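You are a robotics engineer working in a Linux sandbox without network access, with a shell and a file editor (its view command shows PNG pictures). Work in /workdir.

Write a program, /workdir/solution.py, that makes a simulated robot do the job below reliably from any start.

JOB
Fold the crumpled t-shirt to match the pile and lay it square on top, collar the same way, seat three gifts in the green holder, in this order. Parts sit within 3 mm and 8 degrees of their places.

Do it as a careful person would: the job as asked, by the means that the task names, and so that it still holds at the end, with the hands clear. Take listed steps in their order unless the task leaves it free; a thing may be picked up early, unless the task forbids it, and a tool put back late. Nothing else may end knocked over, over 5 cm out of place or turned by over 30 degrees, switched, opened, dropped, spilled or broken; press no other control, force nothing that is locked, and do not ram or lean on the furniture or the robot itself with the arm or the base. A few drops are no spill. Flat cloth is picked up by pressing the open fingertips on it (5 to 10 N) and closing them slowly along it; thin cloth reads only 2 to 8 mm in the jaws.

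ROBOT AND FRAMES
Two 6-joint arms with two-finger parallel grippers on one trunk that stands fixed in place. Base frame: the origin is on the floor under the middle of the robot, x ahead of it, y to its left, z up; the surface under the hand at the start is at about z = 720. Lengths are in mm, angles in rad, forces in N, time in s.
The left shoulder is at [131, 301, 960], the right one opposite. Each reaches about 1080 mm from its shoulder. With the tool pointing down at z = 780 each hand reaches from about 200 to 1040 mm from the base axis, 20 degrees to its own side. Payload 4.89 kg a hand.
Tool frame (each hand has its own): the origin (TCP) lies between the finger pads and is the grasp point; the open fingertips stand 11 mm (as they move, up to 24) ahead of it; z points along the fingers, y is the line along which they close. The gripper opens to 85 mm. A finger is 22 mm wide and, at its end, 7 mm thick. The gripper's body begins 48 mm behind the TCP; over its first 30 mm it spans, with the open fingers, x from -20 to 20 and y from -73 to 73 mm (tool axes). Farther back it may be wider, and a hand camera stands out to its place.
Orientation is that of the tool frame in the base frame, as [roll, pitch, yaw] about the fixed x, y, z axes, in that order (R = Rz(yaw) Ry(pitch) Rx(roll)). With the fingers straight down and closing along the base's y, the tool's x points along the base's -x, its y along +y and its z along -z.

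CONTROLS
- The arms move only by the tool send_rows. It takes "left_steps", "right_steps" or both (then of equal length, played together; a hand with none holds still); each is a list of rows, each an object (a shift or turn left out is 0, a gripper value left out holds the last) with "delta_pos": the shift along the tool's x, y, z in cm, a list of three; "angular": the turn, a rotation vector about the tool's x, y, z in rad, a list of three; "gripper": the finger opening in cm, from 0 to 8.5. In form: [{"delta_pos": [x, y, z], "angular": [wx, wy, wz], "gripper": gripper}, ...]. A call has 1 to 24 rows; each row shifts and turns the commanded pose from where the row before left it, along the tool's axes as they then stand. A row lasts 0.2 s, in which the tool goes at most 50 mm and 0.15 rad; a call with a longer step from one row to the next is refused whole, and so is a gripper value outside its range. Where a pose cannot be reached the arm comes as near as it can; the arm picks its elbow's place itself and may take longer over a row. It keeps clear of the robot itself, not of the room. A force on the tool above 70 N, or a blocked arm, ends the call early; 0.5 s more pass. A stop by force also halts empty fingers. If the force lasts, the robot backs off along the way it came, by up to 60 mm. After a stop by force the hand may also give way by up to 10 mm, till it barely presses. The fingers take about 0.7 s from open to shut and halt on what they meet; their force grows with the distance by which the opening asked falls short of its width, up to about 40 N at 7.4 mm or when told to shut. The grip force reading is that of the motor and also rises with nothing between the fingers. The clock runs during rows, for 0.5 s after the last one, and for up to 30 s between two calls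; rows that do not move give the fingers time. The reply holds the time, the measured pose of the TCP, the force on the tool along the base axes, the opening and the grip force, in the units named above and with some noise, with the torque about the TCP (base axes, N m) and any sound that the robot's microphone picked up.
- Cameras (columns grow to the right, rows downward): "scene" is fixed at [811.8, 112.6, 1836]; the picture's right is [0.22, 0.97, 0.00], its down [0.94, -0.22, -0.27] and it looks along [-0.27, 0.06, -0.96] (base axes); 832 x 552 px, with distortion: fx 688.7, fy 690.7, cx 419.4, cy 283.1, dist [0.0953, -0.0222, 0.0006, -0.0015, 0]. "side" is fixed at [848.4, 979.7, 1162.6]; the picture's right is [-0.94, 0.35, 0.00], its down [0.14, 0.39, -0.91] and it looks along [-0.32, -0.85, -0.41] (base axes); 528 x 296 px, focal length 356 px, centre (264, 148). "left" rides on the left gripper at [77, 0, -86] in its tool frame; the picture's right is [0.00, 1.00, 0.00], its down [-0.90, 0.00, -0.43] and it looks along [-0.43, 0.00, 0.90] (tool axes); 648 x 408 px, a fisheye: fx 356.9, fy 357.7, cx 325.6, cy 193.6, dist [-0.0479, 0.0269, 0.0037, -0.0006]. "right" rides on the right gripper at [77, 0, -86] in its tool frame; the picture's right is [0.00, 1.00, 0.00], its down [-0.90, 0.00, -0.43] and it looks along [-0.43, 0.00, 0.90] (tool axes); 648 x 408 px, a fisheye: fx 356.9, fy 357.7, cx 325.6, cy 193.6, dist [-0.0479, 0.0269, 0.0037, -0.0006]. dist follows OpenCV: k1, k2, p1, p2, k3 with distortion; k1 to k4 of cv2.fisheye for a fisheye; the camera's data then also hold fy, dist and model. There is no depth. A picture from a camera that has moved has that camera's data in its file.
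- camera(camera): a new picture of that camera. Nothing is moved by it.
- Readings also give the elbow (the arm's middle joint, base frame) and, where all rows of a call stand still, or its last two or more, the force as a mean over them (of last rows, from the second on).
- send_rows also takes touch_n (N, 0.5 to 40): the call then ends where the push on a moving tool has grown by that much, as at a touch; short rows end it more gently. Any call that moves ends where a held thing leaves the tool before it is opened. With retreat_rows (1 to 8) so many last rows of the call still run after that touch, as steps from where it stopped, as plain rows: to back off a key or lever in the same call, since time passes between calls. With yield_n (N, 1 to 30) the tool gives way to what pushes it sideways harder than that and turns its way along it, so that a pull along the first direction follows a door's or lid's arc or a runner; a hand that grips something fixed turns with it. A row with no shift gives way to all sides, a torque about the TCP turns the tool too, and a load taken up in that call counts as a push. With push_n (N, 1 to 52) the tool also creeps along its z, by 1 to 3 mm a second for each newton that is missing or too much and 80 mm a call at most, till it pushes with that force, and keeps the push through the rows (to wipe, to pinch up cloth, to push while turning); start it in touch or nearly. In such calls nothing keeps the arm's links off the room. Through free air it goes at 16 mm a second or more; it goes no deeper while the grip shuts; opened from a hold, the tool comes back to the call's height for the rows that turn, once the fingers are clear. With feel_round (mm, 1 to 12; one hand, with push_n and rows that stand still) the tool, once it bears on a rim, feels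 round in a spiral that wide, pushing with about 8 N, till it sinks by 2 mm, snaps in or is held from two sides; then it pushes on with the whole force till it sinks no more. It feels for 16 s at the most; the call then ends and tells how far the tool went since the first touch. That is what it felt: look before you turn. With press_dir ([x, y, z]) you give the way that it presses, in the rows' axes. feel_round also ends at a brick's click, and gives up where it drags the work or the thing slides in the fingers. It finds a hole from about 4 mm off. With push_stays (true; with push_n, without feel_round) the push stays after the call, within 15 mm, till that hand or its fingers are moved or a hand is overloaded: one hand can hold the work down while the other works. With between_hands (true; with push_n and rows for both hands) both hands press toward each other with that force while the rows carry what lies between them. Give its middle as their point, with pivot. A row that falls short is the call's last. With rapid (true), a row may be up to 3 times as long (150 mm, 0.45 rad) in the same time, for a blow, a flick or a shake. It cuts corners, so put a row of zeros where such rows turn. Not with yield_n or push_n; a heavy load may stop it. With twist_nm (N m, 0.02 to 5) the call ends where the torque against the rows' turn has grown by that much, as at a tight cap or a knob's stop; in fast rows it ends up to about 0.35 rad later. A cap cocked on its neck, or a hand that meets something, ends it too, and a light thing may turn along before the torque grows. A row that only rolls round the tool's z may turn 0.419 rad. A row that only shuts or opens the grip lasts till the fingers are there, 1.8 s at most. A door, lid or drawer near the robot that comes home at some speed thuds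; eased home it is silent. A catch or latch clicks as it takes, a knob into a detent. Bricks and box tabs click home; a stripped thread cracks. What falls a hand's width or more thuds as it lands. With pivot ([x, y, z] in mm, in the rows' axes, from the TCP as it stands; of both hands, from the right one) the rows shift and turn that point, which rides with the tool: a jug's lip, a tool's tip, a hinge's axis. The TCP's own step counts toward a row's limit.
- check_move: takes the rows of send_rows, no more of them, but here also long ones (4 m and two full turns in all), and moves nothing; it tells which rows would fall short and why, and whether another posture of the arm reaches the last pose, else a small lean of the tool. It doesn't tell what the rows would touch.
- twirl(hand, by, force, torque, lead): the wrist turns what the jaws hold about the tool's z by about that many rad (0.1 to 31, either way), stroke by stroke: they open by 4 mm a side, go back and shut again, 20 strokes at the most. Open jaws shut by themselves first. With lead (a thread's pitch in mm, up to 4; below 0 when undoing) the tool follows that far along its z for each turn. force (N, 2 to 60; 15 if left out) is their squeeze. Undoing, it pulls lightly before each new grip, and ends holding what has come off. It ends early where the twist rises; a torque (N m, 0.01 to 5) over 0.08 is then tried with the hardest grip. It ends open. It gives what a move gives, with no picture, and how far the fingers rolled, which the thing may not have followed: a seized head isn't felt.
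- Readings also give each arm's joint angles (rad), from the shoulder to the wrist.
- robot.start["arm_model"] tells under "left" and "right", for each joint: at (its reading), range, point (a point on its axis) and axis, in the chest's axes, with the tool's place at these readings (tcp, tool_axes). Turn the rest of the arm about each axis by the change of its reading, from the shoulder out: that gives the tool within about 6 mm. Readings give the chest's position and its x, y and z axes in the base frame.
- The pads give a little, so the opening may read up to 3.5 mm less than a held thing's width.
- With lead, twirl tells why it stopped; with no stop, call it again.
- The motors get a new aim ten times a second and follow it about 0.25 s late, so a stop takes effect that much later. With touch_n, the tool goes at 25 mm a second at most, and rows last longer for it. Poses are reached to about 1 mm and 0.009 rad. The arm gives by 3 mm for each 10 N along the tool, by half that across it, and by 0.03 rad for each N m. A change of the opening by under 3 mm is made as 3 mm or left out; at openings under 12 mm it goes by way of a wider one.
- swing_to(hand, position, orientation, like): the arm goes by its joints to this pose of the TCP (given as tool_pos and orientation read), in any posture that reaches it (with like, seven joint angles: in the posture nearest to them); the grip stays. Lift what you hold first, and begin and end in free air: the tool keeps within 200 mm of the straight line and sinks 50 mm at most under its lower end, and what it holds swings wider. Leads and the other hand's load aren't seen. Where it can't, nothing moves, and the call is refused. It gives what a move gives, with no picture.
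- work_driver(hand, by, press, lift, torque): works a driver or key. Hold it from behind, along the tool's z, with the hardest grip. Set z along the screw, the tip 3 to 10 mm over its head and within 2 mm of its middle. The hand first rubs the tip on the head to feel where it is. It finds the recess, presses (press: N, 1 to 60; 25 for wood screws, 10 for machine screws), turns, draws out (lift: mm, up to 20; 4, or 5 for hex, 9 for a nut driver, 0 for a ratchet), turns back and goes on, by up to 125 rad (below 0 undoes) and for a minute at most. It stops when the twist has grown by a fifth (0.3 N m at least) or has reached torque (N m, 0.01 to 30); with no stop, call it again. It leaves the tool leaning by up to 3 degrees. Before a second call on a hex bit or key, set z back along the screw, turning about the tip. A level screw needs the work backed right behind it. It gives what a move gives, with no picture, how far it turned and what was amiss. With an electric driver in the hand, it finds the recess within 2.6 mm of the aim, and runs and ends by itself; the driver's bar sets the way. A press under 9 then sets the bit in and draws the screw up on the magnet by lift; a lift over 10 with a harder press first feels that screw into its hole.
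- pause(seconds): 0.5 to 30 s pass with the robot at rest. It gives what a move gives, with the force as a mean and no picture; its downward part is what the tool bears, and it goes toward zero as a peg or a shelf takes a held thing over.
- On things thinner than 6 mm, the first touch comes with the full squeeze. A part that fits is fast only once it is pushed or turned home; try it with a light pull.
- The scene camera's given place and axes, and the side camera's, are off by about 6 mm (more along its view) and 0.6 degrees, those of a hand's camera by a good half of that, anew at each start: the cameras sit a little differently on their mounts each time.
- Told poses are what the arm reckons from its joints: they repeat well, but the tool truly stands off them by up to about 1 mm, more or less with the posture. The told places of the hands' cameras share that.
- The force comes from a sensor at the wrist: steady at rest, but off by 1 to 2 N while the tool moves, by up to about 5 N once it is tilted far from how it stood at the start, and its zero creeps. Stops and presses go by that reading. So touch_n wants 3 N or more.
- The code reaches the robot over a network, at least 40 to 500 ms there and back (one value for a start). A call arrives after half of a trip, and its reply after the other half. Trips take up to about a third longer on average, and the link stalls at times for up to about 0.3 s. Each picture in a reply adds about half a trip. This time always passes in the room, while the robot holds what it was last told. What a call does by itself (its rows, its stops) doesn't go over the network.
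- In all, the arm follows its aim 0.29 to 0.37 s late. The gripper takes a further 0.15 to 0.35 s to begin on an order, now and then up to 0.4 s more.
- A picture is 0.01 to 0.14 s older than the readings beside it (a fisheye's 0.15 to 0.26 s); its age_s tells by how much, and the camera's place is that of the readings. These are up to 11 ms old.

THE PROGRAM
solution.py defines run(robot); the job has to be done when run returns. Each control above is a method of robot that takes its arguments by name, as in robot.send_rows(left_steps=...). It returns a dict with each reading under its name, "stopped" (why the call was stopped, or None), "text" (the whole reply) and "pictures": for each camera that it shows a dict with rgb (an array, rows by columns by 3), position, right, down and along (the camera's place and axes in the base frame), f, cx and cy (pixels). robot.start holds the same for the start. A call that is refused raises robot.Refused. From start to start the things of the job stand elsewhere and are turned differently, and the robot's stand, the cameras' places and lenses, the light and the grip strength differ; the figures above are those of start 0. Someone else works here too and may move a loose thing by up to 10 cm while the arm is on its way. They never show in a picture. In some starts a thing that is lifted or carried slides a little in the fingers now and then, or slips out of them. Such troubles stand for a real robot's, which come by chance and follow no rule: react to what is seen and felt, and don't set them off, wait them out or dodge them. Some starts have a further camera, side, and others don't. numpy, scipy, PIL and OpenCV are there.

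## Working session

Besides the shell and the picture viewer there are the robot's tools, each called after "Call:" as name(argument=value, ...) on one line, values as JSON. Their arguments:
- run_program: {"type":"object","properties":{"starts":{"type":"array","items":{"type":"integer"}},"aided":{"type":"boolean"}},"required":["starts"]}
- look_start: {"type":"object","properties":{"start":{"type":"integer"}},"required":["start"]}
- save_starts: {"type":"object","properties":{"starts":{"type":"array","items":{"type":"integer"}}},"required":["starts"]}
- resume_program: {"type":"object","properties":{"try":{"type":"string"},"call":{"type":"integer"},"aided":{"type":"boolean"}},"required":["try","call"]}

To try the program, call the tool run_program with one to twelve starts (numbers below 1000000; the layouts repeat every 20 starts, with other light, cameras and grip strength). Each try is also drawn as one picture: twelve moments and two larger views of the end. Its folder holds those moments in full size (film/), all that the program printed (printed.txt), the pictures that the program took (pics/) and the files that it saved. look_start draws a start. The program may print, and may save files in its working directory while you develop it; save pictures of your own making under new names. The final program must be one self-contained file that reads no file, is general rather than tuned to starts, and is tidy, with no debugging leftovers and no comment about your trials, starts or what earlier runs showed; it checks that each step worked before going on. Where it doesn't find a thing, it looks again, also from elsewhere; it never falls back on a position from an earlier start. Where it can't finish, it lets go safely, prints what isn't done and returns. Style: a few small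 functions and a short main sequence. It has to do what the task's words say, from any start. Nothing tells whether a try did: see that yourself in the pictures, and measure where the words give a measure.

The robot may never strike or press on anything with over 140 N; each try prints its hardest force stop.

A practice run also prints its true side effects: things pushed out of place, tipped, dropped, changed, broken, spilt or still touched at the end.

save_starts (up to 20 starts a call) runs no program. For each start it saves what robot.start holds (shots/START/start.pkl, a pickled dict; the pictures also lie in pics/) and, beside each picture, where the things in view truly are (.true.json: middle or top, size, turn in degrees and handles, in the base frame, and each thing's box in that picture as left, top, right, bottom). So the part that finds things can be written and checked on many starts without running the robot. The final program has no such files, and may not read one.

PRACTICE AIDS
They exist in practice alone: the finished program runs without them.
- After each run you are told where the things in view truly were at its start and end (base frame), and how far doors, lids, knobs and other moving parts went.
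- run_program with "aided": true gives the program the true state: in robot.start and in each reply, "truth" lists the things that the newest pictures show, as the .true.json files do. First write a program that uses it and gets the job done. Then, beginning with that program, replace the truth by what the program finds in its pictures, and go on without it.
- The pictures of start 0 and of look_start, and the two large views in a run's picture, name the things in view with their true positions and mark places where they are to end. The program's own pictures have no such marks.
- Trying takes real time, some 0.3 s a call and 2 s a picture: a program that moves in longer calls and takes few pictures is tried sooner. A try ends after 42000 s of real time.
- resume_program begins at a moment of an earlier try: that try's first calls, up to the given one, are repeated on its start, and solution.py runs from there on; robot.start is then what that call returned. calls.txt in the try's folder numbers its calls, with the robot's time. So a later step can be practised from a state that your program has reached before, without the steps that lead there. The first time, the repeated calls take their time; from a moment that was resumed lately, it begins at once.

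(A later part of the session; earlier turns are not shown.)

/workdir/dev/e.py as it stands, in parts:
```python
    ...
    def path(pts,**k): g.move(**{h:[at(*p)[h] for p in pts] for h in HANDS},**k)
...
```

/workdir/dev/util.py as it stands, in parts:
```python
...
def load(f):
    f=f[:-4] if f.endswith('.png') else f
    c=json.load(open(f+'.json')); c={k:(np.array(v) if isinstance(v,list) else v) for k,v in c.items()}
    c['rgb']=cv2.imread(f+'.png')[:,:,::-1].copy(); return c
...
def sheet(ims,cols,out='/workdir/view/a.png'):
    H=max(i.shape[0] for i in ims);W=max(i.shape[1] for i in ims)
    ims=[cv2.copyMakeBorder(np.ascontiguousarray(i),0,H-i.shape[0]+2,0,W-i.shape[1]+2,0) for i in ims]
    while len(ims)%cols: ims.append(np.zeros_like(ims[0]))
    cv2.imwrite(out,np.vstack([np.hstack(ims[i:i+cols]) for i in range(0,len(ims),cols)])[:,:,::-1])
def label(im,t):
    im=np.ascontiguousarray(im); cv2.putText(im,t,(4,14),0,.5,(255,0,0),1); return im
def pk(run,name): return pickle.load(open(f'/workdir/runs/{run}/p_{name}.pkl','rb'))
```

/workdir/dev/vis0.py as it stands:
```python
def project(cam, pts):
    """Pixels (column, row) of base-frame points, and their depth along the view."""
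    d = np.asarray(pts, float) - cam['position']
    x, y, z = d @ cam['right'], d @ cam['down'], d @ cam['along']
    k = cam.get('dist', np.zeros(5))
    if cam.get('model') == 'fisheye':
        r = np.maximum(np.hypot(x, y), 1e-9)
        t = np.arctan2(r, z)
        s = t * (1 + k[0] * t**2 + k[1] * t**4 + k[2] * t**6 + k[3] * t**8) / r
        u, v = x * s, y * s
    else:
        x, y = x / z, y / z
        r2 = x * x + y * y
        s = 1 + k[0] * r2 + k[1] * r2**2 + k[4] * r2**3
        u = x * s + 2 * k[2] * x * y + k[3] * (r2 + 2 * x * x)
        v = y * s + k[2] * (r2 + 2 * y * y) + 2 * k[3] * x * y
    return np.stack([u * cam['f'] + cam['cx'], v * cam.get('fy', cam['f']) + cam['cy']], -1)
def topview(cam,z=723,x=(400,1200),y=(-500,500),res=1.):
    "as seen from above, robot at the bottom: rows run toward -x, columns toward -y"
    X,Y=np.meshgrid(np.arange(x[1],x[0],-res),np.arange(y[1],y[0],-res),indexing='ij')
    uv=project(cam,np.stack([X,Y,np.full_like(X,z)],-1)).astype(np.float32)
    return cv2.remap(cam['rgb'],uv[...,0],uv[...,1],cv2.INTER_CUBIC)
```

View /workdir/view/b.png

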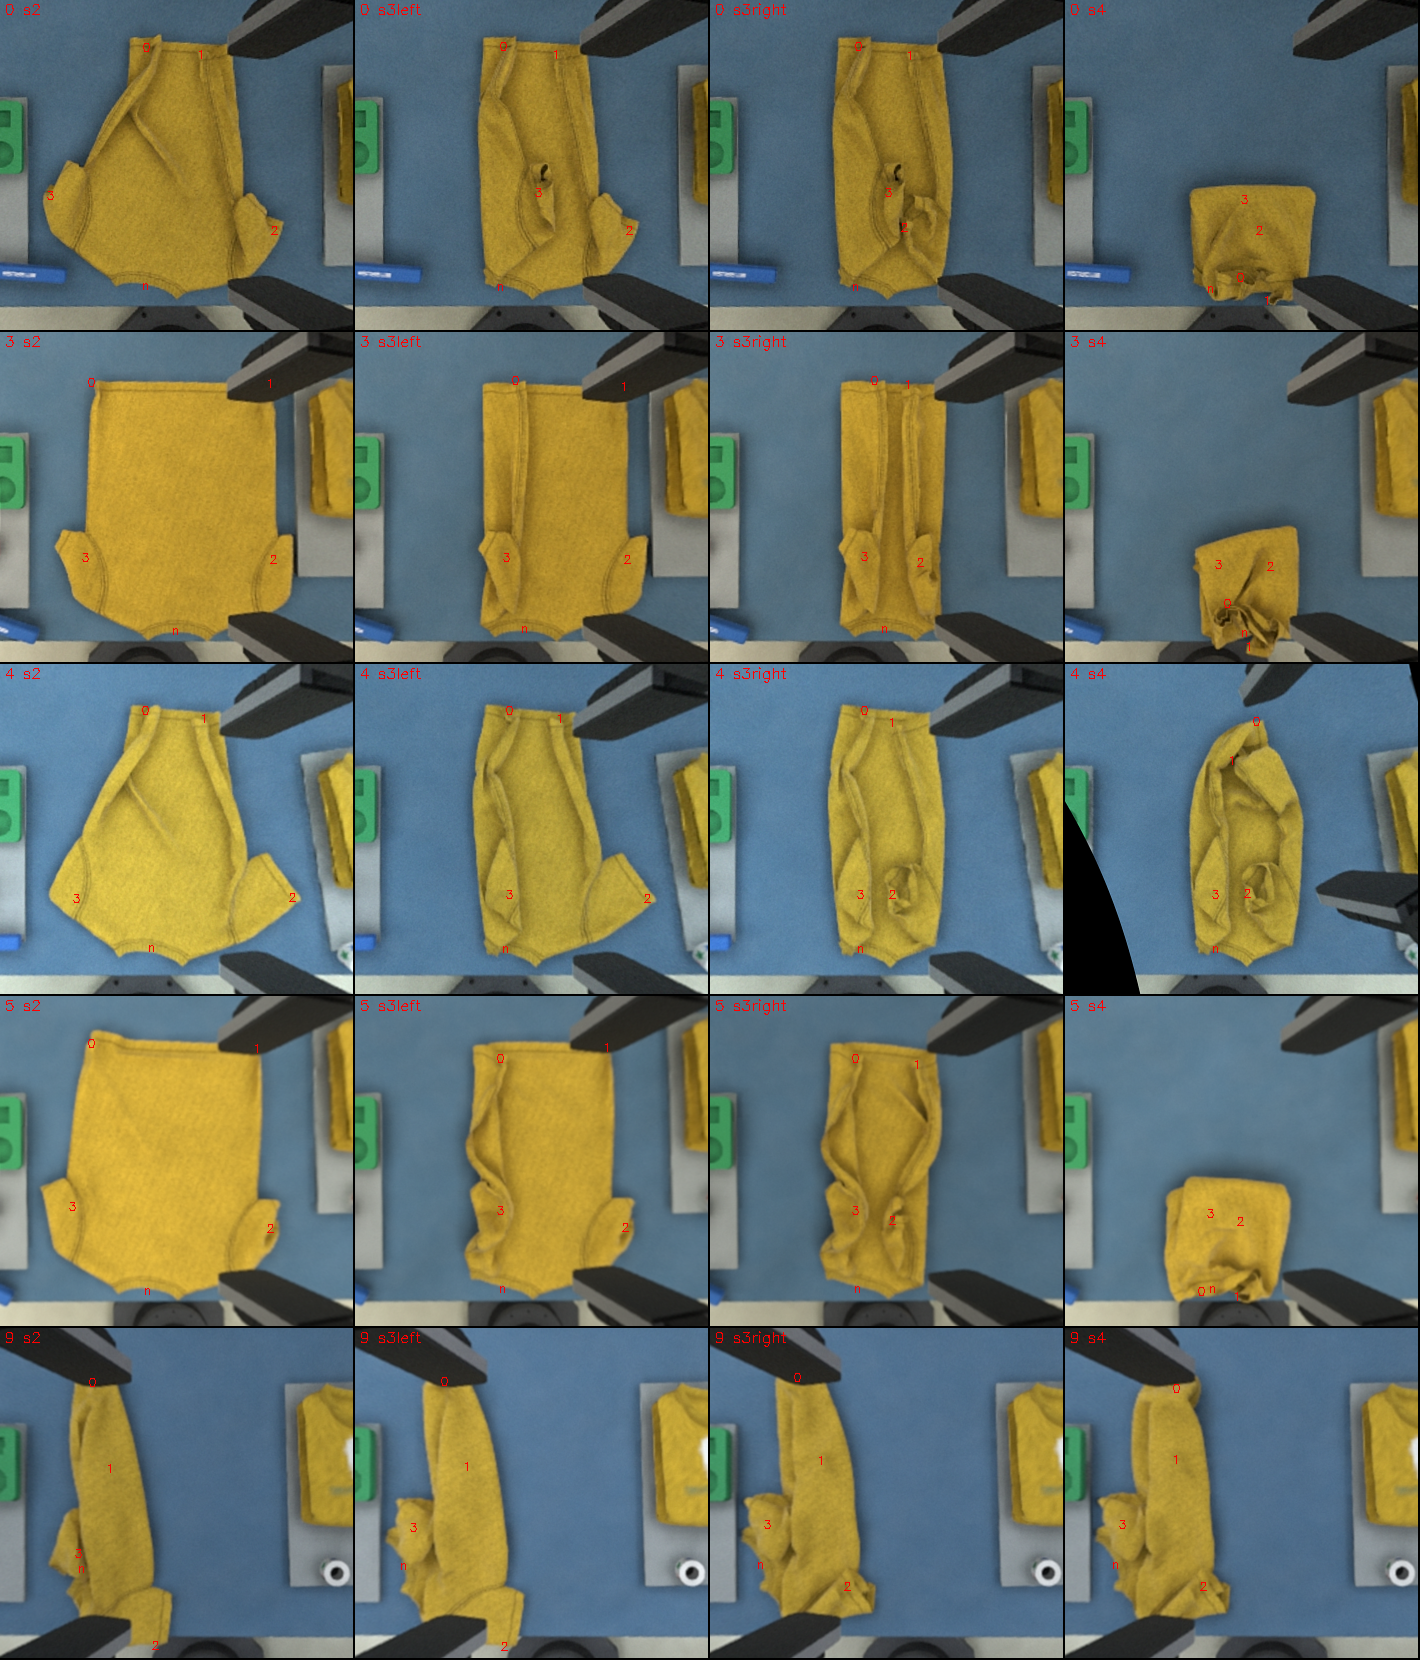

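View /workdir/view/a.png

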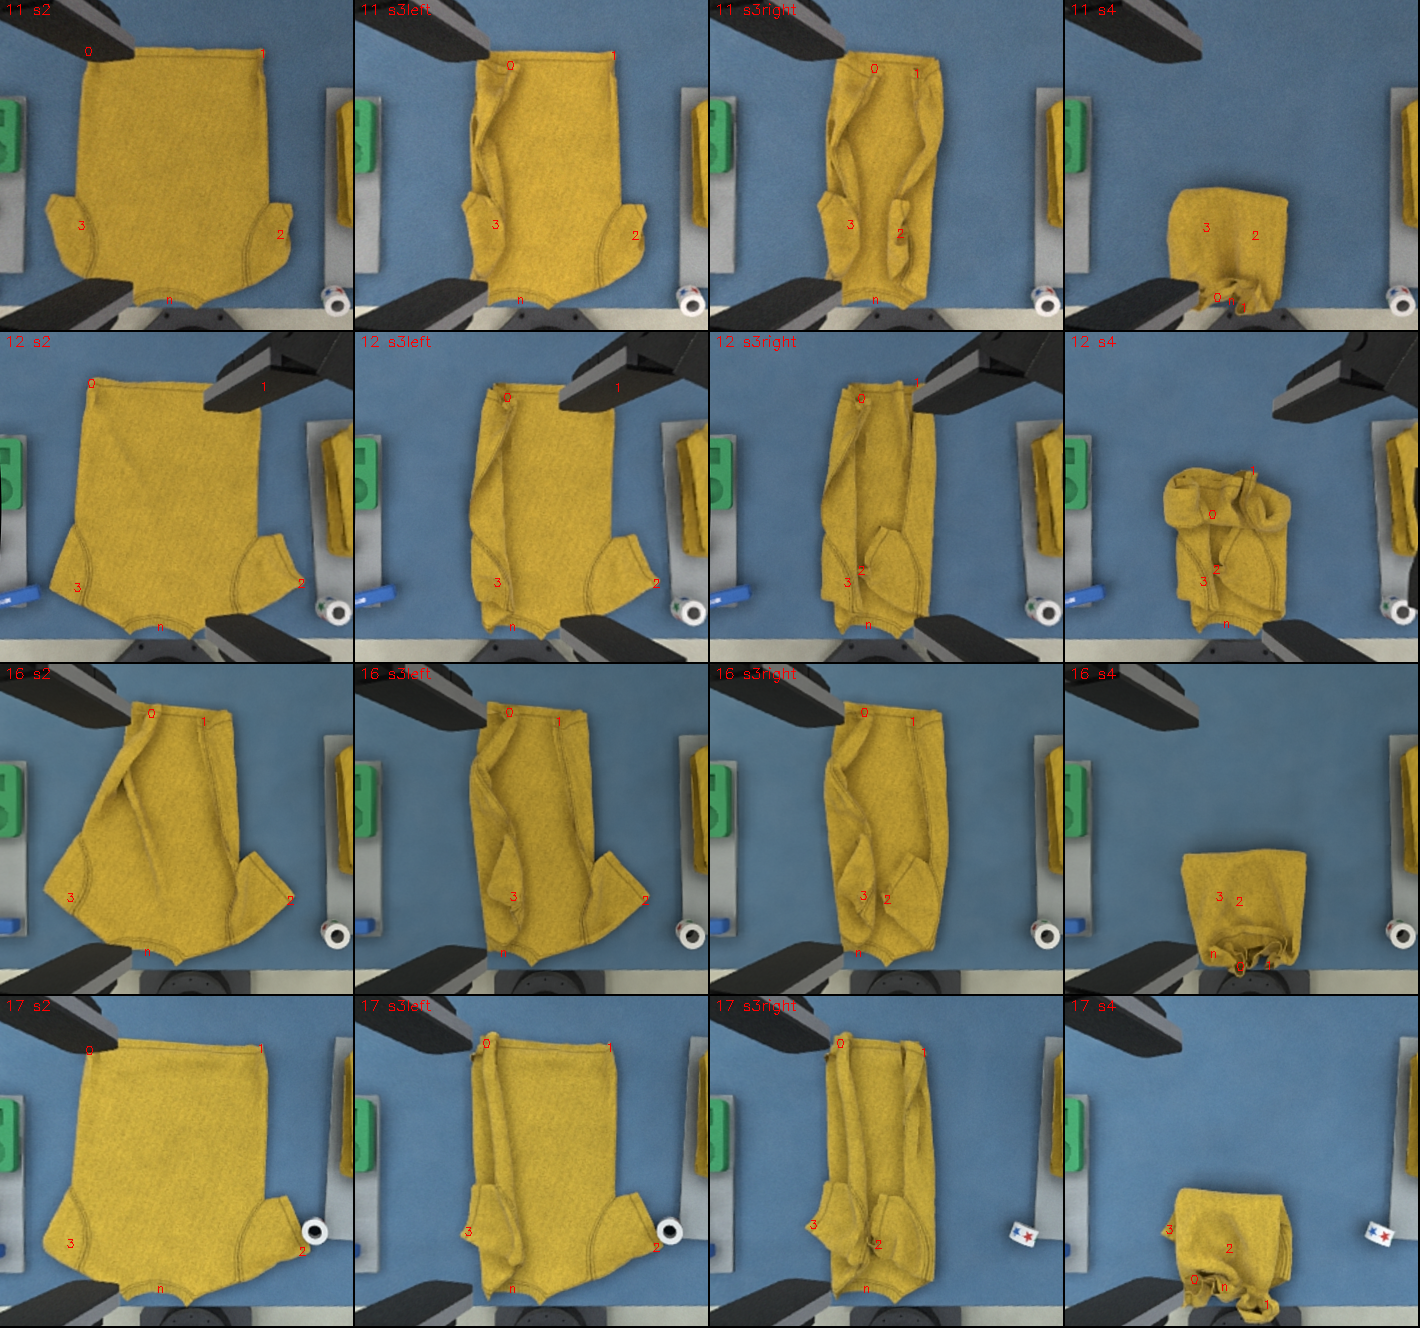

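```bash
cd /workdir; python - <<'E'
import sys; sys.path.insert(0,'dev')
from util import *
ims=[]
for s in (0,3,5,11,16):
    for n in ('t0','t2','z0'):
        try: cam,sh,_=pk(f'006_start{s}',n)
        except Exception as e: ims.append(np.zeros((10,10,3),np.uint8)); continue
        ims.append(label(cv2.resize(cam['rgb'],(490,300),interpolation=cv2.INTER_AREA),f'{s} {n}'))
sheet(ims,3)
E
for s in 2 4 9; do grep -h -i -e force -e '!!' runs/006_start$s/log.txt | cut -c1-200|head -5; done; sed -n 5,16p runs/006_start1/log.txt | cut -c1-240; sed -n 9,14p runs/006_start2/log.txt | cut -c1-200;  sed -n 9,14p runs/006_start10/log.txt | cut -c1-200
```

```text
#38 send T1278 c79.1 stopped in row 2 (left hand): the arm was blocked (hand on the other a L[716 195 876] F[-0 0 0] w32.3 R[712 107 912] F[-1 0 1] w31.6 !! stops so far: 1 | 851 143 733 | 697 185 722
#39 send T1279 c80.8  L[731 193 875] F[0 -0 -0] w0.0 R[728 104 912] F[-1 0 0] w0.0 !! stops so far: 1 | 851 143 733 | 697 185 722 | 832 52 721 | 571 148 727 | n 807 186 751 o0.29 top774
#40 send T1290 c85.0 stopped in row 16 (right hand): the force on the tool passed its limit L[587 219 752] F[-1 -1 -2] w0.0 R[568 132 782] F[0 0 1] w0.0 !! stops so far: 2, the hardest at 70 N | 851 1
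#41 send T1312 c87.6  L[587 220 752] F[-0 0 -1] w36.0 R[568 134 782] F[-0 -1 1] w36.0 !! stops so far: 2, the hardest at 70 N | 851 143 733 | 697 185 722 | 832 52 721 | 571 148 727 | n 807 186 751 o0.
#42 send T1314 c89.5  L[604 217 822] F[0 1 -2] w36.0 R[586 131 852] F[-1 -1 1] w36.0 !! stops so far: 2, the hardest at 70 N | 851 143 733 | 697 185 722 | 832 52 721 | 571 148 727 | n 807 186 751 o0.2
#61 send T2242 c125.7 stopped in row 2 (left hand): the arm was blocked (hand on the other a L[938 71 811] F[2 0 0] w42.1 R[922 -31 804] F[-1 -0 -0] w42.1 !! stops so far: 1 | 957 -10 732 | 891 31 736
#62 send T2243 c127.1  L[940 58 811] F[4 18 -1] w0.0 R[924 -17 805] F[-4 -18 1] w0.0 !! stops so far: 1 | 957 -10 732 | 891 31 736 | 665 5 731 | 664 60 736 | n 572 61 722 o0.43 top781
#63 send T2245 c128.3  L[919 60 827] F[29 17 -5] w0.0 R[903 -13 822] F[-27 -15 6] w0.0 !! stops so far: 1 | 957 -10 732 | 891 31 736 | 665 5 731 | 664 60 736 | n 572 61 722 o0.43 top781
#67 send T2253 c132.6 stopped in row 13 (left hand): the force on the tool passed its limit  L[908 -100 1010] F[2 2 -3] w0.0 R[889 -163 1011] F[1 0 -1] w0.0 !! stops so far: 2, the hardest at 81 N | 9
#68 send T2255 c134.4  L[909 -95 1018] F[-2 17 2] w48.8 R[889 -170 1012] F[4 -17 -1] w48.0 !! stops so far: 2, the hardest at 81 N | 957 -10 732 | 891 31 736 | 665 5 731 | 664 60 736 | n 572 61 722 o0
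#49 send T2032 c91.6 stopped in row 7 (right hand): the force on the tool passed its limit  L[843 126 862] F[2 2 1] w2.9 R[832 78 869] F[-2 -1 -0] w2.9 !! stops so far: 1, the hardest at 94 N | 882 11
#50 send T2061 c93.1  L[843 128 864] F[2 7 2] w39.7 R[832 75 868] F[-2 -8 -2] w40.0 !! stops so far: 1, the hardest at 94 N | 903 76 722 | 782 76 721 | 565 30 731 | 671 168 735 | n 603 180 724 o0.41 t
#51 send T2063 c94.6  L[819 123 933] F[3 7 2] w39.7 R[808 71 937] F[-4 -8 -2] w40.0 !! stops so far: 1, the hardest at 94 N | 903 76 722 | 782 76 721 | 565 30 731 | 671 168 735 | n 603 180 724 o0.41 t
#52 send T2065 c97.1  L[450 519 999] F[0 -0 -0] w85.1 R[715 -93 1123] F[-1 -0 1] w85.1 !! stops so far: 1, the hardest at 94 N | 903 76 722 | 782 76 721 | 565 30 731 | 671 168 735 | n 603 180 724 o0.4
#54 send T2073 c100.5  L[886 130 783] F[0 0 0] w46.1 R[902 39 784] F[1 0 1] w46.4 !! stops so far: 1, the hardest at 94 N | 903 76 722 | 782 76 721 | 565 30 731 | 671 168 735 | n 603 180 724 o0.41 top
#3 send T24 c5.3  L[605 22 750] F[0 -0 0] w26.2 R[455 -505 1022] F[1 -2 2] w60.5 | 606 -117 723 | 661 -88 722 | 690 -156 721 | 613 21 721 | n 702 -59 722 o0.22 top785
#4 send T67 c6.6  L[605 22 750] F[0 -0 0] w1.6 | 606 -117 723 | 661 -88 722 | 690 -156 721 | 614 19 721 | n 703 -59 722 o0.22 top785
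#5 send T191 c10.9  L[586 23 1440] F[0 0 -2] w1.6 R[676 -311 978] F[0 -1 1] w60.5 | 579 10 1072 | 641 53 919 | 584 -23 960 | 608 6 1425 | n 679 -16 1193 o0.14 top1437
#6 came T195 c  | 574 7 1072 | 644 54 920 | 579 -21 961 | 608 7 1425 | n 675 -22 1193 o0.14 top1438
#7 send T235 c12.9  R[566 -111 977] F[0 -2 2] w60.5 | 578 6 1072 | 655 16 918 | 572 -38 961 | 608 6 1425 | n 668 -43 1194 o0.14 top1437
#8 came T239 c  | 577 5 1072 | 654 18 919 | 573 -39 961 | 608 7 1425 | n 669 -41 1194 o0.14 top1437
#9 send T269 c14.6  R[572 -47 974] F[1 -2 1] w60.5 | 576 12 1072 | 653 20 919 | 569 -28 961 | 608 6 1425 | n 664 -45 1193 o0.14 top1437
#10 send T327 c17.1  R[571 -47 974] F[1 -2 1] w2.6 | 577 16 1073 | 656 21 919 | 573 -39 961 | 608 6 1425 | n 664 -44 1193 o0.14 top1437
#11 send T351 c18.0  L[589 28 1434] F[-0 -0 -2] w1.6 R[571 -47 974] F[1 -2 1] w2.6 | 578 15 1067 | 655 26 913 | 573 -39 961 | 611 11 1419 | n 669 -36 1188 o0.14 top1432
#12 send T386 c19.1  L[610 36 1404] F[-0 0 -2] w1.6 R[579 -55 977] F[0 -1 2] w2.6 | 599 30 1035 | 678 28 881 | 581 -47 965 | 630 18 1388 | n 690 -23 1156 o0.14 top1400
#13 send T436 c20.6  L[610 36 1405] F[-0 -0 -1] w35.5 R[579 -55 977] F[0 -1 1] w36.5 | 613 -22 763 | 651 20 722 | 588 -69 990 | 741 16 721 | n 683 -65 788 o0.17 top995
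#14 send T477 c22.1  L[610 36 1475] F[-0 0 -1] w35.5 R[579 -55 1047] F[1 -2 1] w36.5 | 605 -22 801 | 604 -39 722 | 588 -69 1060 | 741 1 721 | n 667 -83 852 o0.16 top1064
#7 send T301 c15.7  R[738 -84 972] F[-0 -2 0] w60.3 | 658 -22 1068 | 587 3 914 | 702 2 954 | 622 3 1424 | n 614 56 1182 o0.14 top1429
#8 came T309 c  | 658 -23 1068 | 587 2 914 | 703 -1 954 | 622 3 1424 | n 614 56 1181 o0.14 top1429
#9 send T349 c18.2  R[706 -9 968] F[-1 -1 -0] w60.1 | 652 -11 1066 | 578 0 914 | 702 36 955 | 622 3 1424 | n 600 55 1182 o0.13 top1429
#10 send T401 c20.4  R[706 -9 968] F[-1 -2 0] w0.0 | 662 3 1067 | 591 -26 913 | 683 59 955 | 622 3 1424 | n 579 30 1182 o0.14 top1429
#11 send T502 c24.5  L[840 166 1145] F[-1 -1 -0] w1.5 R[841 -240 1140] F[-1 0 0] w0.0 | 844 120 758 | 693 191 723 | 826 65 721 | 846 152 1119 | n 857 201 868 o0.22 top1127
#12 send T632 c28.8  L[529 115 769] F[-0 0 0] w1.5 R[531 -185 768] F[-1 0 0] w0.0 | 826 150 721 | 656 177 722 | 808 58 721 | 529 102 742 | n 759 190 771 o0.28 top785
#7 send T272 c15.1  R[612 62 953] F[1 1 0] w60.4 | 644 70 1057 | 573 162 905 | 688 86 937 | 618 101 1418 | n 625 169 1166 o0.14 top1424
#8 came T277 c  | 644 64 1057 | 578 161 904 | 692 83 938 | 618 101 1418 | n 627 168 1166 o0.14 top1424
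#9 send T312 c16.9  R[687 77 951] F[1 -0 -0] w60.4 | 649 62 1058 | 569 142 905 | 701 116 939 | 619 101 1418 | n 592 160 1166 o0.14 top1424
#10 send T442 c22.6  R[687 77 951] F[1 -0 -0] w0.8 | 657 78 1056 | 584 110 902 | 670 142 938 | 619 101 1418 | n 566 139 1167 o0.13 top1424
#11 send T551 c26.6  L[844 315 1145] F[-0 -0 -1] w0.8 R[838 -89 1144] F[0 -0 0] w0.8 | 875 388 758 | 781 291 727 | 869 279 721 | 846 309 1116 | n 848 341 858 o0.16 top1123
#12 send T700 c30.5  L[531 267 769] F[0 0 0] w0.8 R[530 -32 770] F[0 -0 0] w0.8 | 883 257 735 | 774 293 722 | 869 276 721 | 535 263 741 | n 771 304 770 o0.26 top796
```

View /workdir/view/a.png

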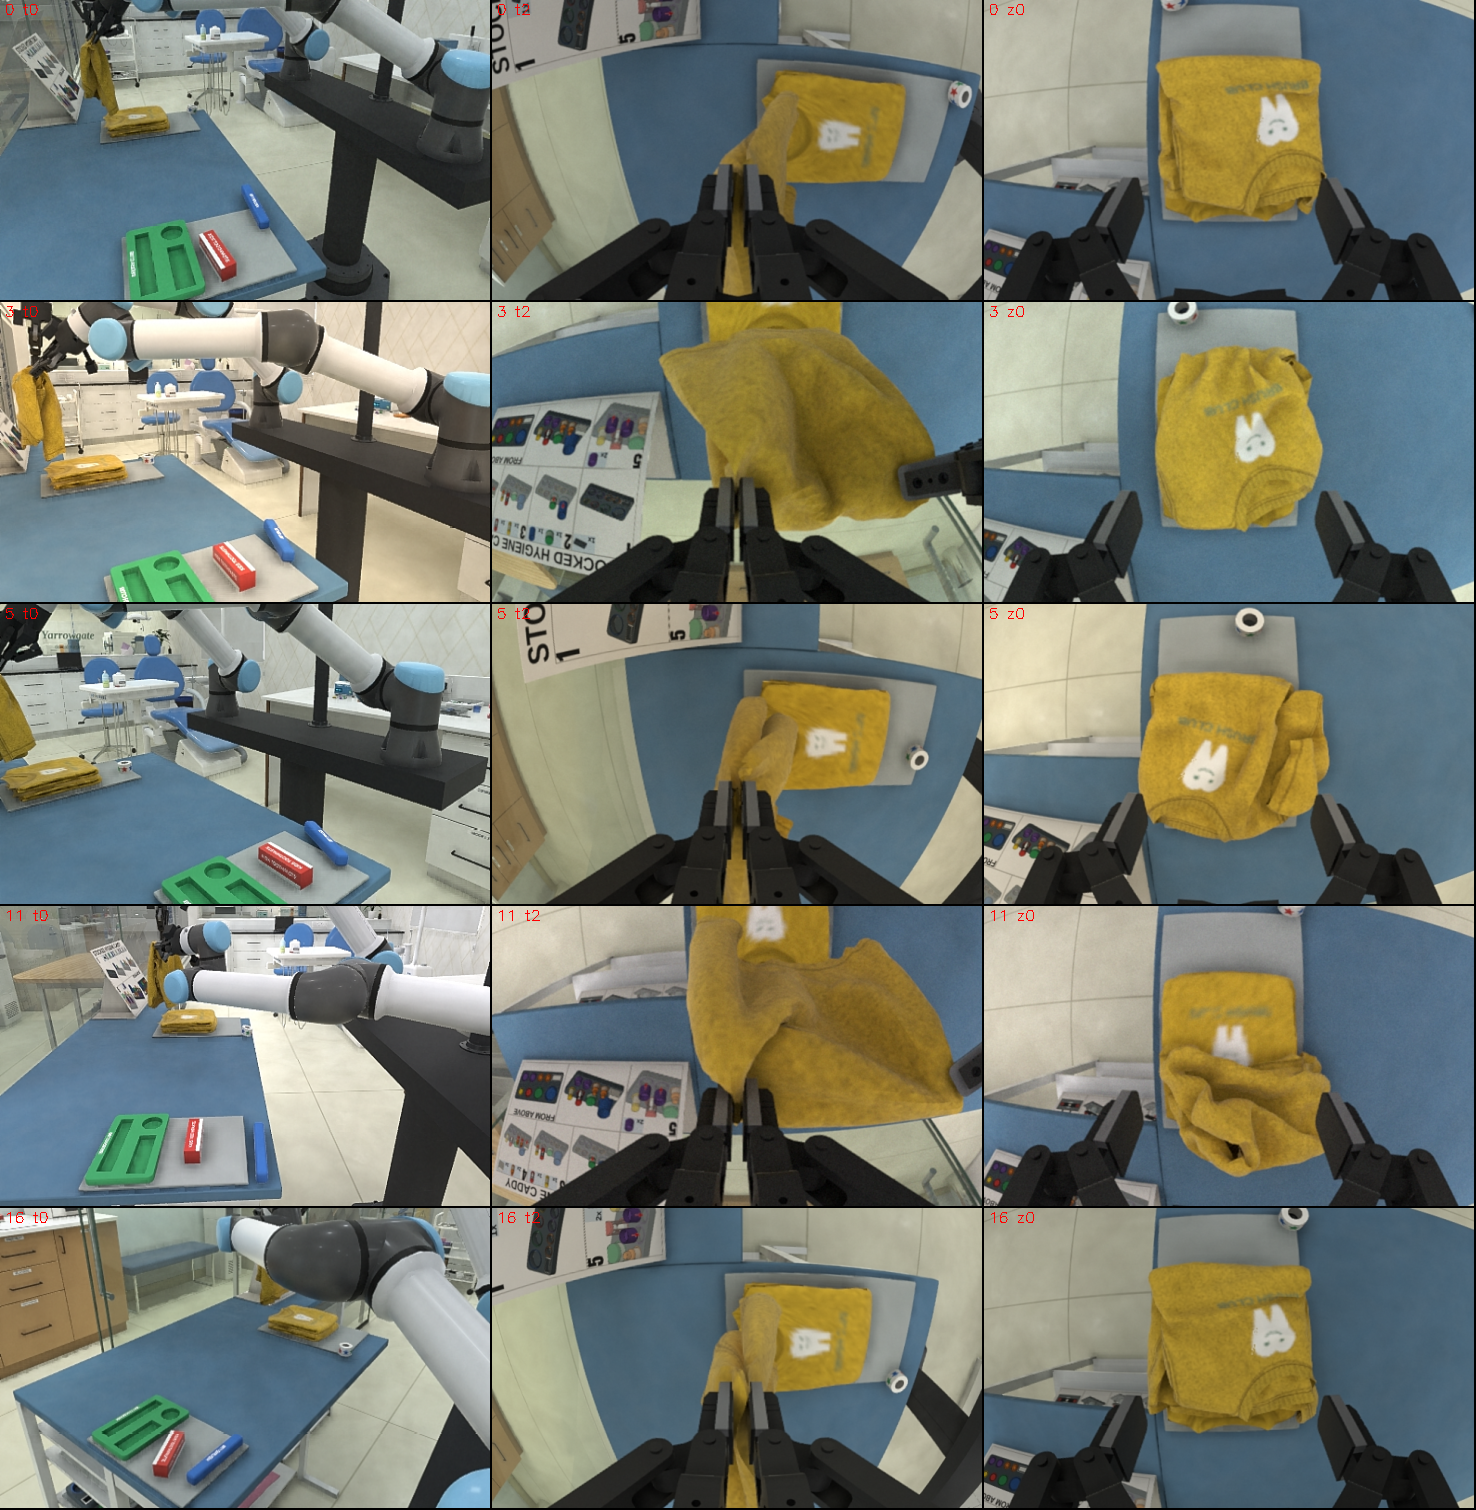

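```bash
cd /workdir; sed -n 8,16p runs/006_start1/calls.txt | cut -c1-260; echo; sed -n 18,26p runs/006_start9/log.txt | cut -c1-200; echo; grep -n -A8 strip runs/006_start12/log.txt | cut -c1-200; grep -h -o '!! .*' runs/006_*/log.txt | cut -d'|' -f1 | sort | uniq -c | sort -rn | head; cat runs/006_start1/printed.txt | head
```

```text
8 13.0 s camera
9 14.6 s send_rows
10 17.1 s send_rows
11 18.0 s send_rows
12 19.1 s send_rows
13 20.6 s send_rows
14 22.1 s send_rows
15 23.6 s send_rows
16 23.7 s camera

#16 came T730 c  | 839 41 722 | 829 -216 731 | 525 -226 724 | 541 144 728 | n 668 -43 726 o0.65 top770
#17 send T747 c34.7  L[825 33 772] F[-0 0 -0] w31.7 R[817 -205 778] F[0 3 6] w32.3 | 839 41 722 | 829 -216 731 | 525 -226 724 | 541 144 728 | n 668 -43 726 o0.65 top770
#18 send T815 c36.9  L[824 31 748] F[0 0 1] w31.7 R[816 -207 749] F[-1 -1 13] w33.9 | 838 43 721 | 828 -216 728 | 525 -226 724 | 541 144 728 | n 668 -43 726 o0.65 top770
#19 send T886 c39.0  L[824 16 748] F[-2 1 7] w5.1 R[816 -191 748] F[-0 -1 6] w0.6 | 837 17 720 | 827 -206 724 | 526 -228 724 | 552 150 728 | n 668 -43 726 o0.61 top769
#20 send T982 c42.7  L[486 98 1191] F[0 0 -1] w3.8 R[484 -170 1193] F[1 1 0] w0.3 | 497 97 1156 | 523 66 911 | 395 31 740 | 418 162 895 | n 498 118 802 o0.13 top1179
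#21 came T988 c  | 497 97 1156 | 524 67 912 | 412 29 739 | 438 158 892 | n 513 108 804 o0.12 top1179
#22 came T993 c  | 497 97 1156 | 533 68 915 | 443 20 738 | 457 149 890 | n 533 99 807 o0.11 top1179
#23 send T1142 c47.5  L[899 99 754] F[-1 0 0] w3.8 R[900 -166 751] F[-1 0 1] w0.3 | 910 100 724 | 766 78 721 | 466 1 709 | 622 131 748 | n 596 126 722 o0.38 top787
#24 send T1199 c49.1  L[899 99 752] F[-0 0 -0] w35.8 R[900 -166 751] F[-1 0 0] w36.5 | 912 107 721 | 766 78 721 | 466 1 709 | 622 131 748 | n 596 126 722 o0.4 top787

62:strip 529.9 959.7 112.9 241.1 -2.6
63-#60 send T2026 c117.9  L[951 189 779] F[3 3 1] w35.7 R[938 81 780] F[-2 -2 -1] w36.0 | 942 159 739 | 970 63 735 | 649 159 742 | 629 182 732 | n 557 146 722 o0.52 top756
64-#61 send T2043 c119.5  L[950 188 750] F[4 3 1] w35.7 R[937 81 752] F[-1 -2 0] w36.0 | 943 159 728 | 968 64 732 | 649 159 742 | 629 182 732 | n 557 146 722 o0.52 top755
65-#62 send T2085 c121.2  L[952 174 752] F[14 9 3] w2.8 R[939 96 750] F[-11 -7 3] w3.1 | 950 159 731 | 973 90 730 | 652 158 742 | 632 180 732 | n 560 142 722 o0.48 top755
66-#63 send T2155 c123.9  L[786 186 893] F[30 17 0] w2.8 R[763 106 895] F[-30 -16 -0] w3.1 | 779 149 871 | 782 111 825 | 652 158 742 | 631 180 732 | n 560 142 722 o0.29 top892
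67-#64 send T2204 c129.7  L[789 193 893] F[36 33 -0] w36.0 R[763 100 895] F[-36 -32 0] w36.0 | 744 165 762 | 820 96 750 | 652 158 743 | 631 180 732 | n 560 142 722 o0.34 top793
68-#65 send T2206 c130.9  L[765 188 910] F[29 20 3] w38.8 R[739 106 918] F[-28 -19 -4] w39.2 | 744 165 762 | 820 96 750 | 652 158 743 | 631 180 732 | n 560 142 722 o0.34 top793
69-#66 send T2208 c133.5  L[751 161 1117] F[0 -1 0] w85.0 R[441 -508 1020] F[0 0 0] w84.7 | 744 165 762 | 820 96 750 | 652 158 743 | 631 180 732 | n 560 142 722 o0.34 top793
70-#67 came T2209 c  | 744 165 762 | 820 96 750 | 652 158 743 | 631 180 732 | n 560 142 722 o0.34 top793
     20 !! stops so far: 2, the hardest at 70 N 
     12 !! stops so far: 1, the hardest at 94 N 
      5 !! stops so far: 1 
      4 !! stops so far: 2, the hardest at 81 N 
Traceback (most recent call last):
  File "solution.py", line 187, in run
    survey(g,x0,yc,'s1')
    ~~~~~~^^^^^^^^^^^^^^
  File "solution.py", line 147, in survey
    c=max(cv2.findContours(m,cv2.RETR_EXTERNAL,cv2.CHAIN_APPROX_NONE)[0],key=cv2.contourArea)[:,0]
```

```bash
cd /workdir; python - <<'E'
import sys; sys.path.insert(0,'dev')
from util import *
ims=[]
for s in (0,3,12,16):
    for n in ('h0','h1'):
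        try: cam,sh,_=pk(f'006_start{s}',n)
        except Exception as e: continue
        uv=project(cam,np.array(sh['own_corners']+[sh['neck']])); c=uv.mean(0).astype(int); r=110 if n=='h0' else 190
        im=cv2.copyMakeBorder(cam['rgb'],300,300,300,300,0)[c[1]+300-r:c[1]+300+r,c[0]+300-r:c[0]+300+r]
        ims.append(label(cv2.resize(im,(360,360),interpolation=cv2.INTER_CUBIC),f'{s} {n}'))
for s in (0,3,12,16):
    cam,sh,_=pk(f'006_start{s}','pile')
    p={0:(819,-236),3:(813,-292),12:(796,-229),16:(713,-445)}[s]
    ims.append(label(topview(cam,770,(p[0]-150,p[0]+150),(p[1]-150,p[1]+150),300/360),f'{s} pile'))
sheet(ims,4)
E
```

```text
(no output)
```

View /workdir/view/a.png

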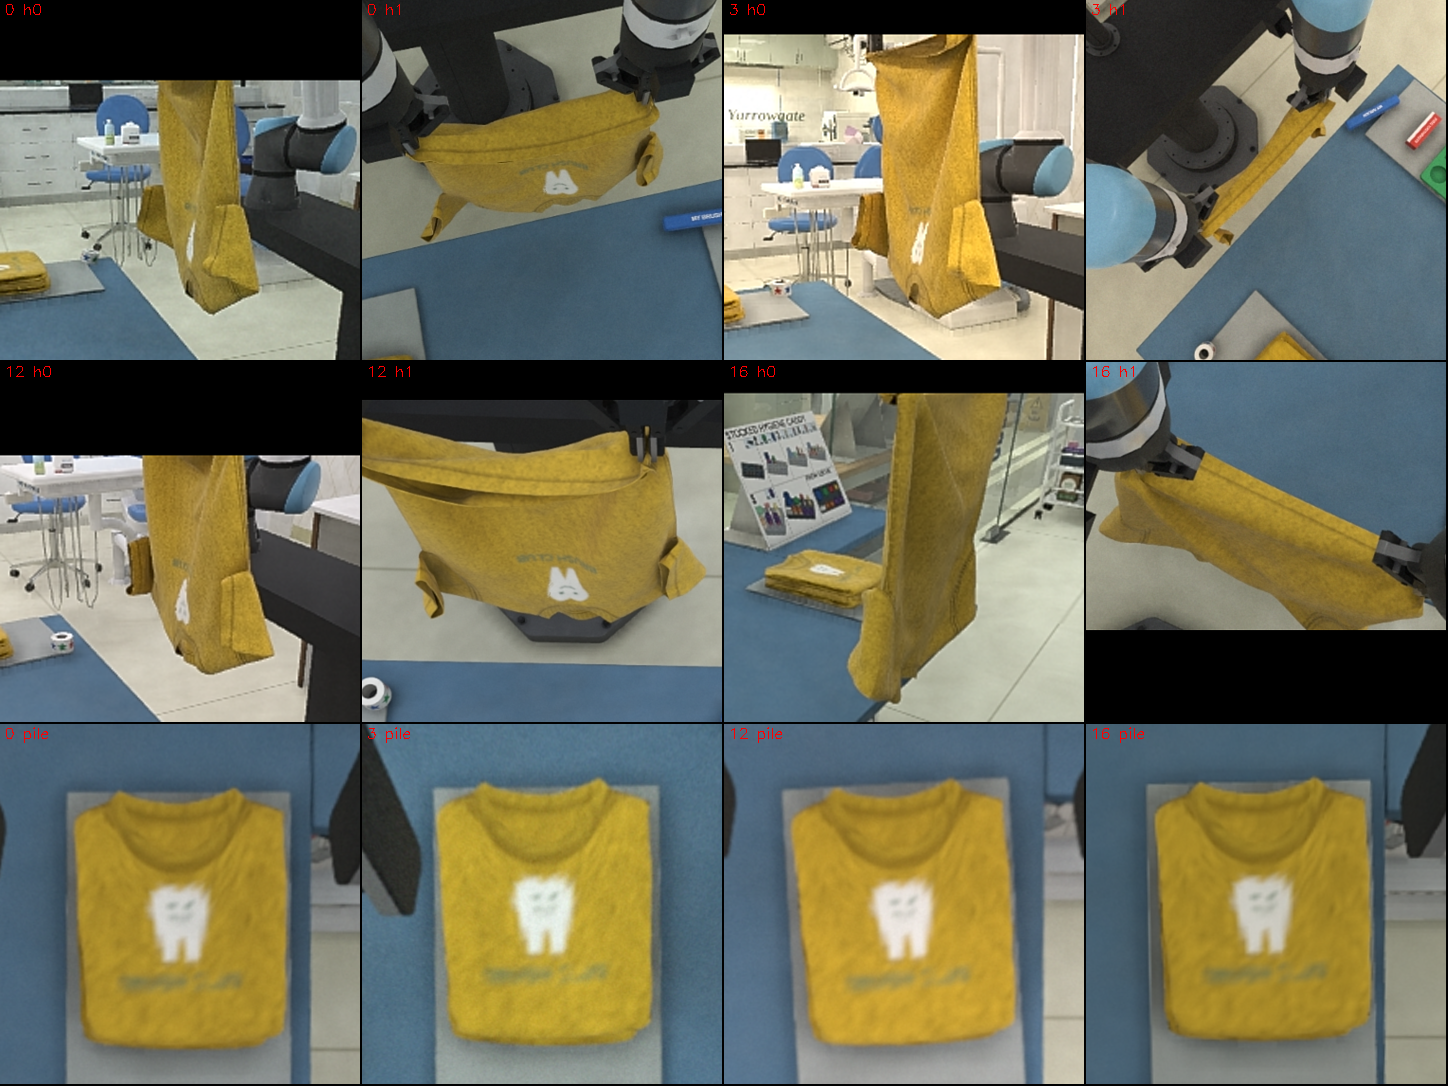

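```bash
cd /workdir; cat > dev/lay.py <<'E'
import json,glob,numpy as np,re,pickle
def things(i):
    T=[]
    for f in sorted(glob.glob(f'/workdir/shots/{i}/pics/*.true.json')):
        for t in json.load(open(f))['things']:
            if not any(u['name']==t['name'] and u['centre']==t['centre'] for u in T): T.append(t)
    return T
if __name__=='__main__':
  for i in range(20):
    T=things(i); g=lambda n:next((t for t in sorted(T,key=lambda t:-t['centre'][2]) if t['name']==n),None)
    c=g('yellow t-shirt')['centre']; x0=c[0]-202; yc=c[1]
    def ext(t,l):
        a=np.radians(t['yaw']); return [round(t['centre'][0]-x0),round(t['centre'][1]-yc-abs(np.sin(a))*l/2-abs(np.cos(a))*13)]
    p=g('folded yellow t-shirt'); r=g('sticker roll')
    print(i,x0,yc,'brush',ext(g('toothbrush case'),150),'paste',ext(g('toothpaste'),100),'roll',r and [round(r['centre'][0]-x0),round(r['centre'][1]-yc)],'pile',p and [round(p['centre'][0]-x0),round(p['centre'][1]-yc),p['yaw']+90],p and p['centre'][:2])
E
python dev/lay.py; grep -h -A0 -E '^#(2[0-9]|3[0-9]|4[0-9]|5[0-9]) came' runs/006_start3/log.txt runs/006_start17/log.txt | cut -c1-150; grep -A14 packet runs/006_start11/log.txt | cut -c1-110|head -9;  grep -A14 packet runs/006_start16/log.txt | cut -c1-190|head -9; python -c "
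import pickle;c=pickle.load(open('/workdir/runs/006_start16/p_z0.pkl','rb'));print(c[1])"
```

```text
0 555.0 106.0 brush [43, 198] paste [168, 345] roll [35, -426] pile [264, -342, 1.0] [819.0, -236.0]
1 455.0 -94.0 brush [39, 263] paste [133, 391] roll [34, -248] pile None None
2 505.0 -45.0 brush [75, 292] paste [8, 242] roll [35, -249] pile [260, -283, 13.0] [765.0, -328.0]
3 505.0 6.0 brush [15, 245] paste [140, 316] roll [98, -359] pile [308, -298, 2.0] [813.0, -292.0]
4 555.0 6.0 brush [40, 270] paste [129, 323] roll [15, -285] pile [251, -328, 10.0] [806.0, -322.0]
5 455.0 106.0 brush [21, 285] paste [140, 316] roll [147, -300] pile [346, -332, 2.0] [801.0, -226.0]
6 555.0 5.0 brush [51, 436] paste [140, 317] roll [115, -384] pile [292, -263, 18.0] [847.0, -258.0]
7 555.0 -45.0 brush [48, 298] paste [140, 317] roll [80, -242] pile None None
8 555.0 -45.0 brush [18, 262] paste [110, 323] roll [50, -262] pile None None
9 505.0 -45.0 brush [53, 411] paste [163, 360] roll [93, -248] pile [284, -279, 3.0] [789.0, -324.0]
10 505.0 105.0 brush [75, 292] paste [140, 317] roll [45, -425] pile None None
11 555.0 -95.0 brush [7, 314] paste [140, 317] roll [-2, -257] pile [233, -350, 1.0] [788.0, -445.0]
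12 555.0 106.0 brush [50, 236] paste [140, 316] roll [34, -254] pile [241, -335, 5.0] [796.0, -229.0]
13 555.0 5.0 brush [28, 269] paste [153, 336] roll [78, -425] pile [246, -286, 20.0] [801.0, -281.0]
14 505.0 105.0 brush [36, 320] paste [140, 317] roll [91, -328] pile [301, -262, -1.0] [806.0, -157.0]
15 555.0 5.0 brush [47, 335] paste [140, 317] roll [53, -432] pile [248, -322, 8.0] [803.0, -317.0]
16 455.0 -95.0 brush [59, 273] paste [141, 347] roll [47, -254] pile [258, -350, 2.0] [713.0, -445.0]
17 455.0 -95.0 brush [75, 292] paste [140, 317] roll [108, -220] pile None None
18 555.0 55.0 brush [19, 218] paste [140, 317] roll [66, -280] pile [272, -339, 7.0] [827.0, -284.0]
19 555.0 -95.0 brush [41, 323] paste [140, 317] roll [87, -285] pile None None
#21 came T976 c  | 507 156 1167 | 497 -127 1159 | 516 -141 847 | 497 173 867 | n 482 28 785 o0.17 top1181
#22 came T998 c  | 507 156 1167 | 497 -127 1159 | 483 -136 843 | 469 169 865 | n 445 30 784 o0.2 top1181
--
#27 came T1241 c  | 920 160 733 | 918 -144 725 | 618 -149 721 | 621 170 726 | n 498 17 722 o0.94 top751
--
#36 came T1660 c  | 922 43 735 | 912 -142 727 | 618 -148 721 | 622 59 729 | n 501 28 722 o0.7 top754
--
#45 came T2035 c  | 923 36 735 | 915 -21 738 | 614 -41 729 | 623 53 729 | n 501 20 722 o0.49 top774
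--
#53 came T2349 c  | 544 39 764 | 471 2 735 | 607 -34 729 | 609 55 729 | n 494 11 722 o0.21 top776
--
#58 came T2623 c  | 908 -217 806 | 901 -366 844 | 900 -357 912 | 930 -249 969 | n 962 -251 846 o0.13 top1040
#59 came T2635 c  | 907 -218 806 | 900 -366 844 | 900 -357 912 | 930 -249 969 | n 961 -251 846 o0.13 top1040
--
#21 came T1096 c  | 402 58 1167 | 400 -219 1167 | 378 -278 879 | 405 91 881 | n 386 -66 797 o0.19 top1186
#22 came T1122 c  | 402 58 1167 | 400 -219 1167 | 368 -273 878 | 388 88 879 | n 360 -63 795 o0.21 top1186
--
#27 came T1413 c  | 863 63 722 | 865 -229 726 | 521 -300 729 | 534 95 724 | n 457 -57 724 o0.95 top742
--
#36 came T1815 c  | 875 -9 736 | 868 -219 726 | 528 -297 728 | 554 22 726 | n 457 -53 723 o0.71 top749
--
#45 came T2146 c  | 875 -6 735 | 859 -149 735 | 533 -71 740 | 566 39 726 | n 458 -51 722 o0.52 top753
--
#53 came T2478 c  | 473 -5 765 | 431 -130 755 | 526 -64 734 | 558 37 726 | n 462 -56 730 o0.24 top781
--
#58 came T2705 c  | 822 -360 810 | 786 -542 826 | 835 -507 847 | 828 -424 861 | n 876 -403 842 o0.16 top1040
#59 came T2716 c  | 819 -360 810 | 787 -545 827 | 836 -505 847 | 826 -424 862 | n 875 -403 842 o0.16 top1040
packet 527.6 735.4 -109.9 85.6 -4.4
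#68 send T2437 c138.8  L[724 19 782] F[0 -1 1] w42.4 R[712 -153 782] F[-0 0 0] w42.4 | 549 -45 729 | 533 -90 7
#69 send T2480 c140.6  L[723 19 755] F[0 -1 2] w42.8 R[710 -154 754] F[-0 -0 2] w42.4 | 553 -39 726 | 534 -89 
#70 send T2547 c142.7  L[723 -2 755] F[-0 1 3] w2.0 R[712 -133 755] F[1 -1 4] w4.8 | 554 -37 725 | 534 -91 748
#71 send T2637 c147.9  L[844 -326 1029] F[2 -4 0] w2.0 R[861 -477 1043] F[-0 1 -1] w4.8 | 831 -329 829 | 782 -
#72 came T2642 c  | 840 -329 828 | 797 -525 850 | 851 -432 919 | 875 -356 911 | n 877 -422 824 o0.12 top1040
#73 came T2649 c  | 838 -330 828 | 793 -522 850 | 851 -432 919 | 874 -357 911 | n 875 -421 824 o0.12 top1040
#74 came T2656 c  | 835 -331 828 | 790 -519 850 | 850 -432 919 | 872 -357 911 | n 872 -421 824 o0.12 top1040
#75 send T2673 c150.5  L[843 -326 1027] F[2 -4 0] w2.0 R[864 -480 1038] F[0 0 0] w4.8 | 835 -330 827 | 795 -52
packet 419.3 629.9 -235.3 -25.5 3.9
#60 send T2429 c137.6  L[615 -3 783] F[-1 0 1] w46.3 R[628 -176 782] F[-0 -0 0] w46.1 | 441 -83 761 | 443 -133 738 | 551 -81 738 | 559 -47 732 | n 463 -37 722 o0.24 top768
#61 send T2459 c139.4  L[616 -1 755] F[-0 -0 2] w46.3 R[628 -176 755] F[-0 0 1] w46.1 | 440 -81 761 | 443 -133 738 | 552 -81 738 | 559 -47 732 | n 464 -36 722 o0.25 top767
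#62 send T2534 c141.7  L[594 -4 756] F[-0 1 4] w6.0 R[605 -177 754] F[0 1 1] w6.9 | 429 -72 758 | 435 -135 739 | 542 -81 738 | 547 -50 733 | n 458 -32 722 o0.23 top768
#63 send T2646 c146.9  L[801 -339 1038] F[-1 -2 -2] w6.0 R[816 -526 1045] F[-1 2 0] w6.9 | 823 -339 816 | 806 -531 835 | 825 -443 921 | 822 -397 965 | n 835 -371 876 o0.11 top1048
#64 came T2652 c  | 824 -340 816 | 809 -533 835 | 829 -443 921 | 822 -396 965 | n 835 -371 876 o0.11 top1048
#65 came T2661 c  | 823 -341 816 | 806 -533 835 | 827 -443 921 | 822 -396 965 | n 835 -371 875 o0.11 top1048
#66 came T2671 c  | 823 -341 816 | 806 -533 835 | 827 -443 921 | 822 -396 965 | n 835 -371 875 o0.11 top1048
#67 send T2748 c152.7  L[617 -348 811] F[1 0 2] w6.0 R[620 -528 810] F[1 0 1] w6.9 | 810 -331 752 | 782 -550 768 | 727 -466 792 | 687 -392 788 | n 771 -372 791 o0.27 top812
{'name': 'yellow t-shirt', 'centre': [682.0, -432.0, 783.0], 'corners': [[786.0, -551.0, 778.0], [810.0, -331.0, 750.0], [598.0, -350.0, 798.0], [599.0, -539.0, 791.0]], 'top_z': 809.0, 'own_corners': [[810.0, -331.0, 750.0], [782.0, -549.0, 768.0], [730.0, -466.0, 789.0], [689.0, -394.0, 789.0]], 'lies_open': 0.3, 'neck': [774.0, -372.0, 788.0]}
```

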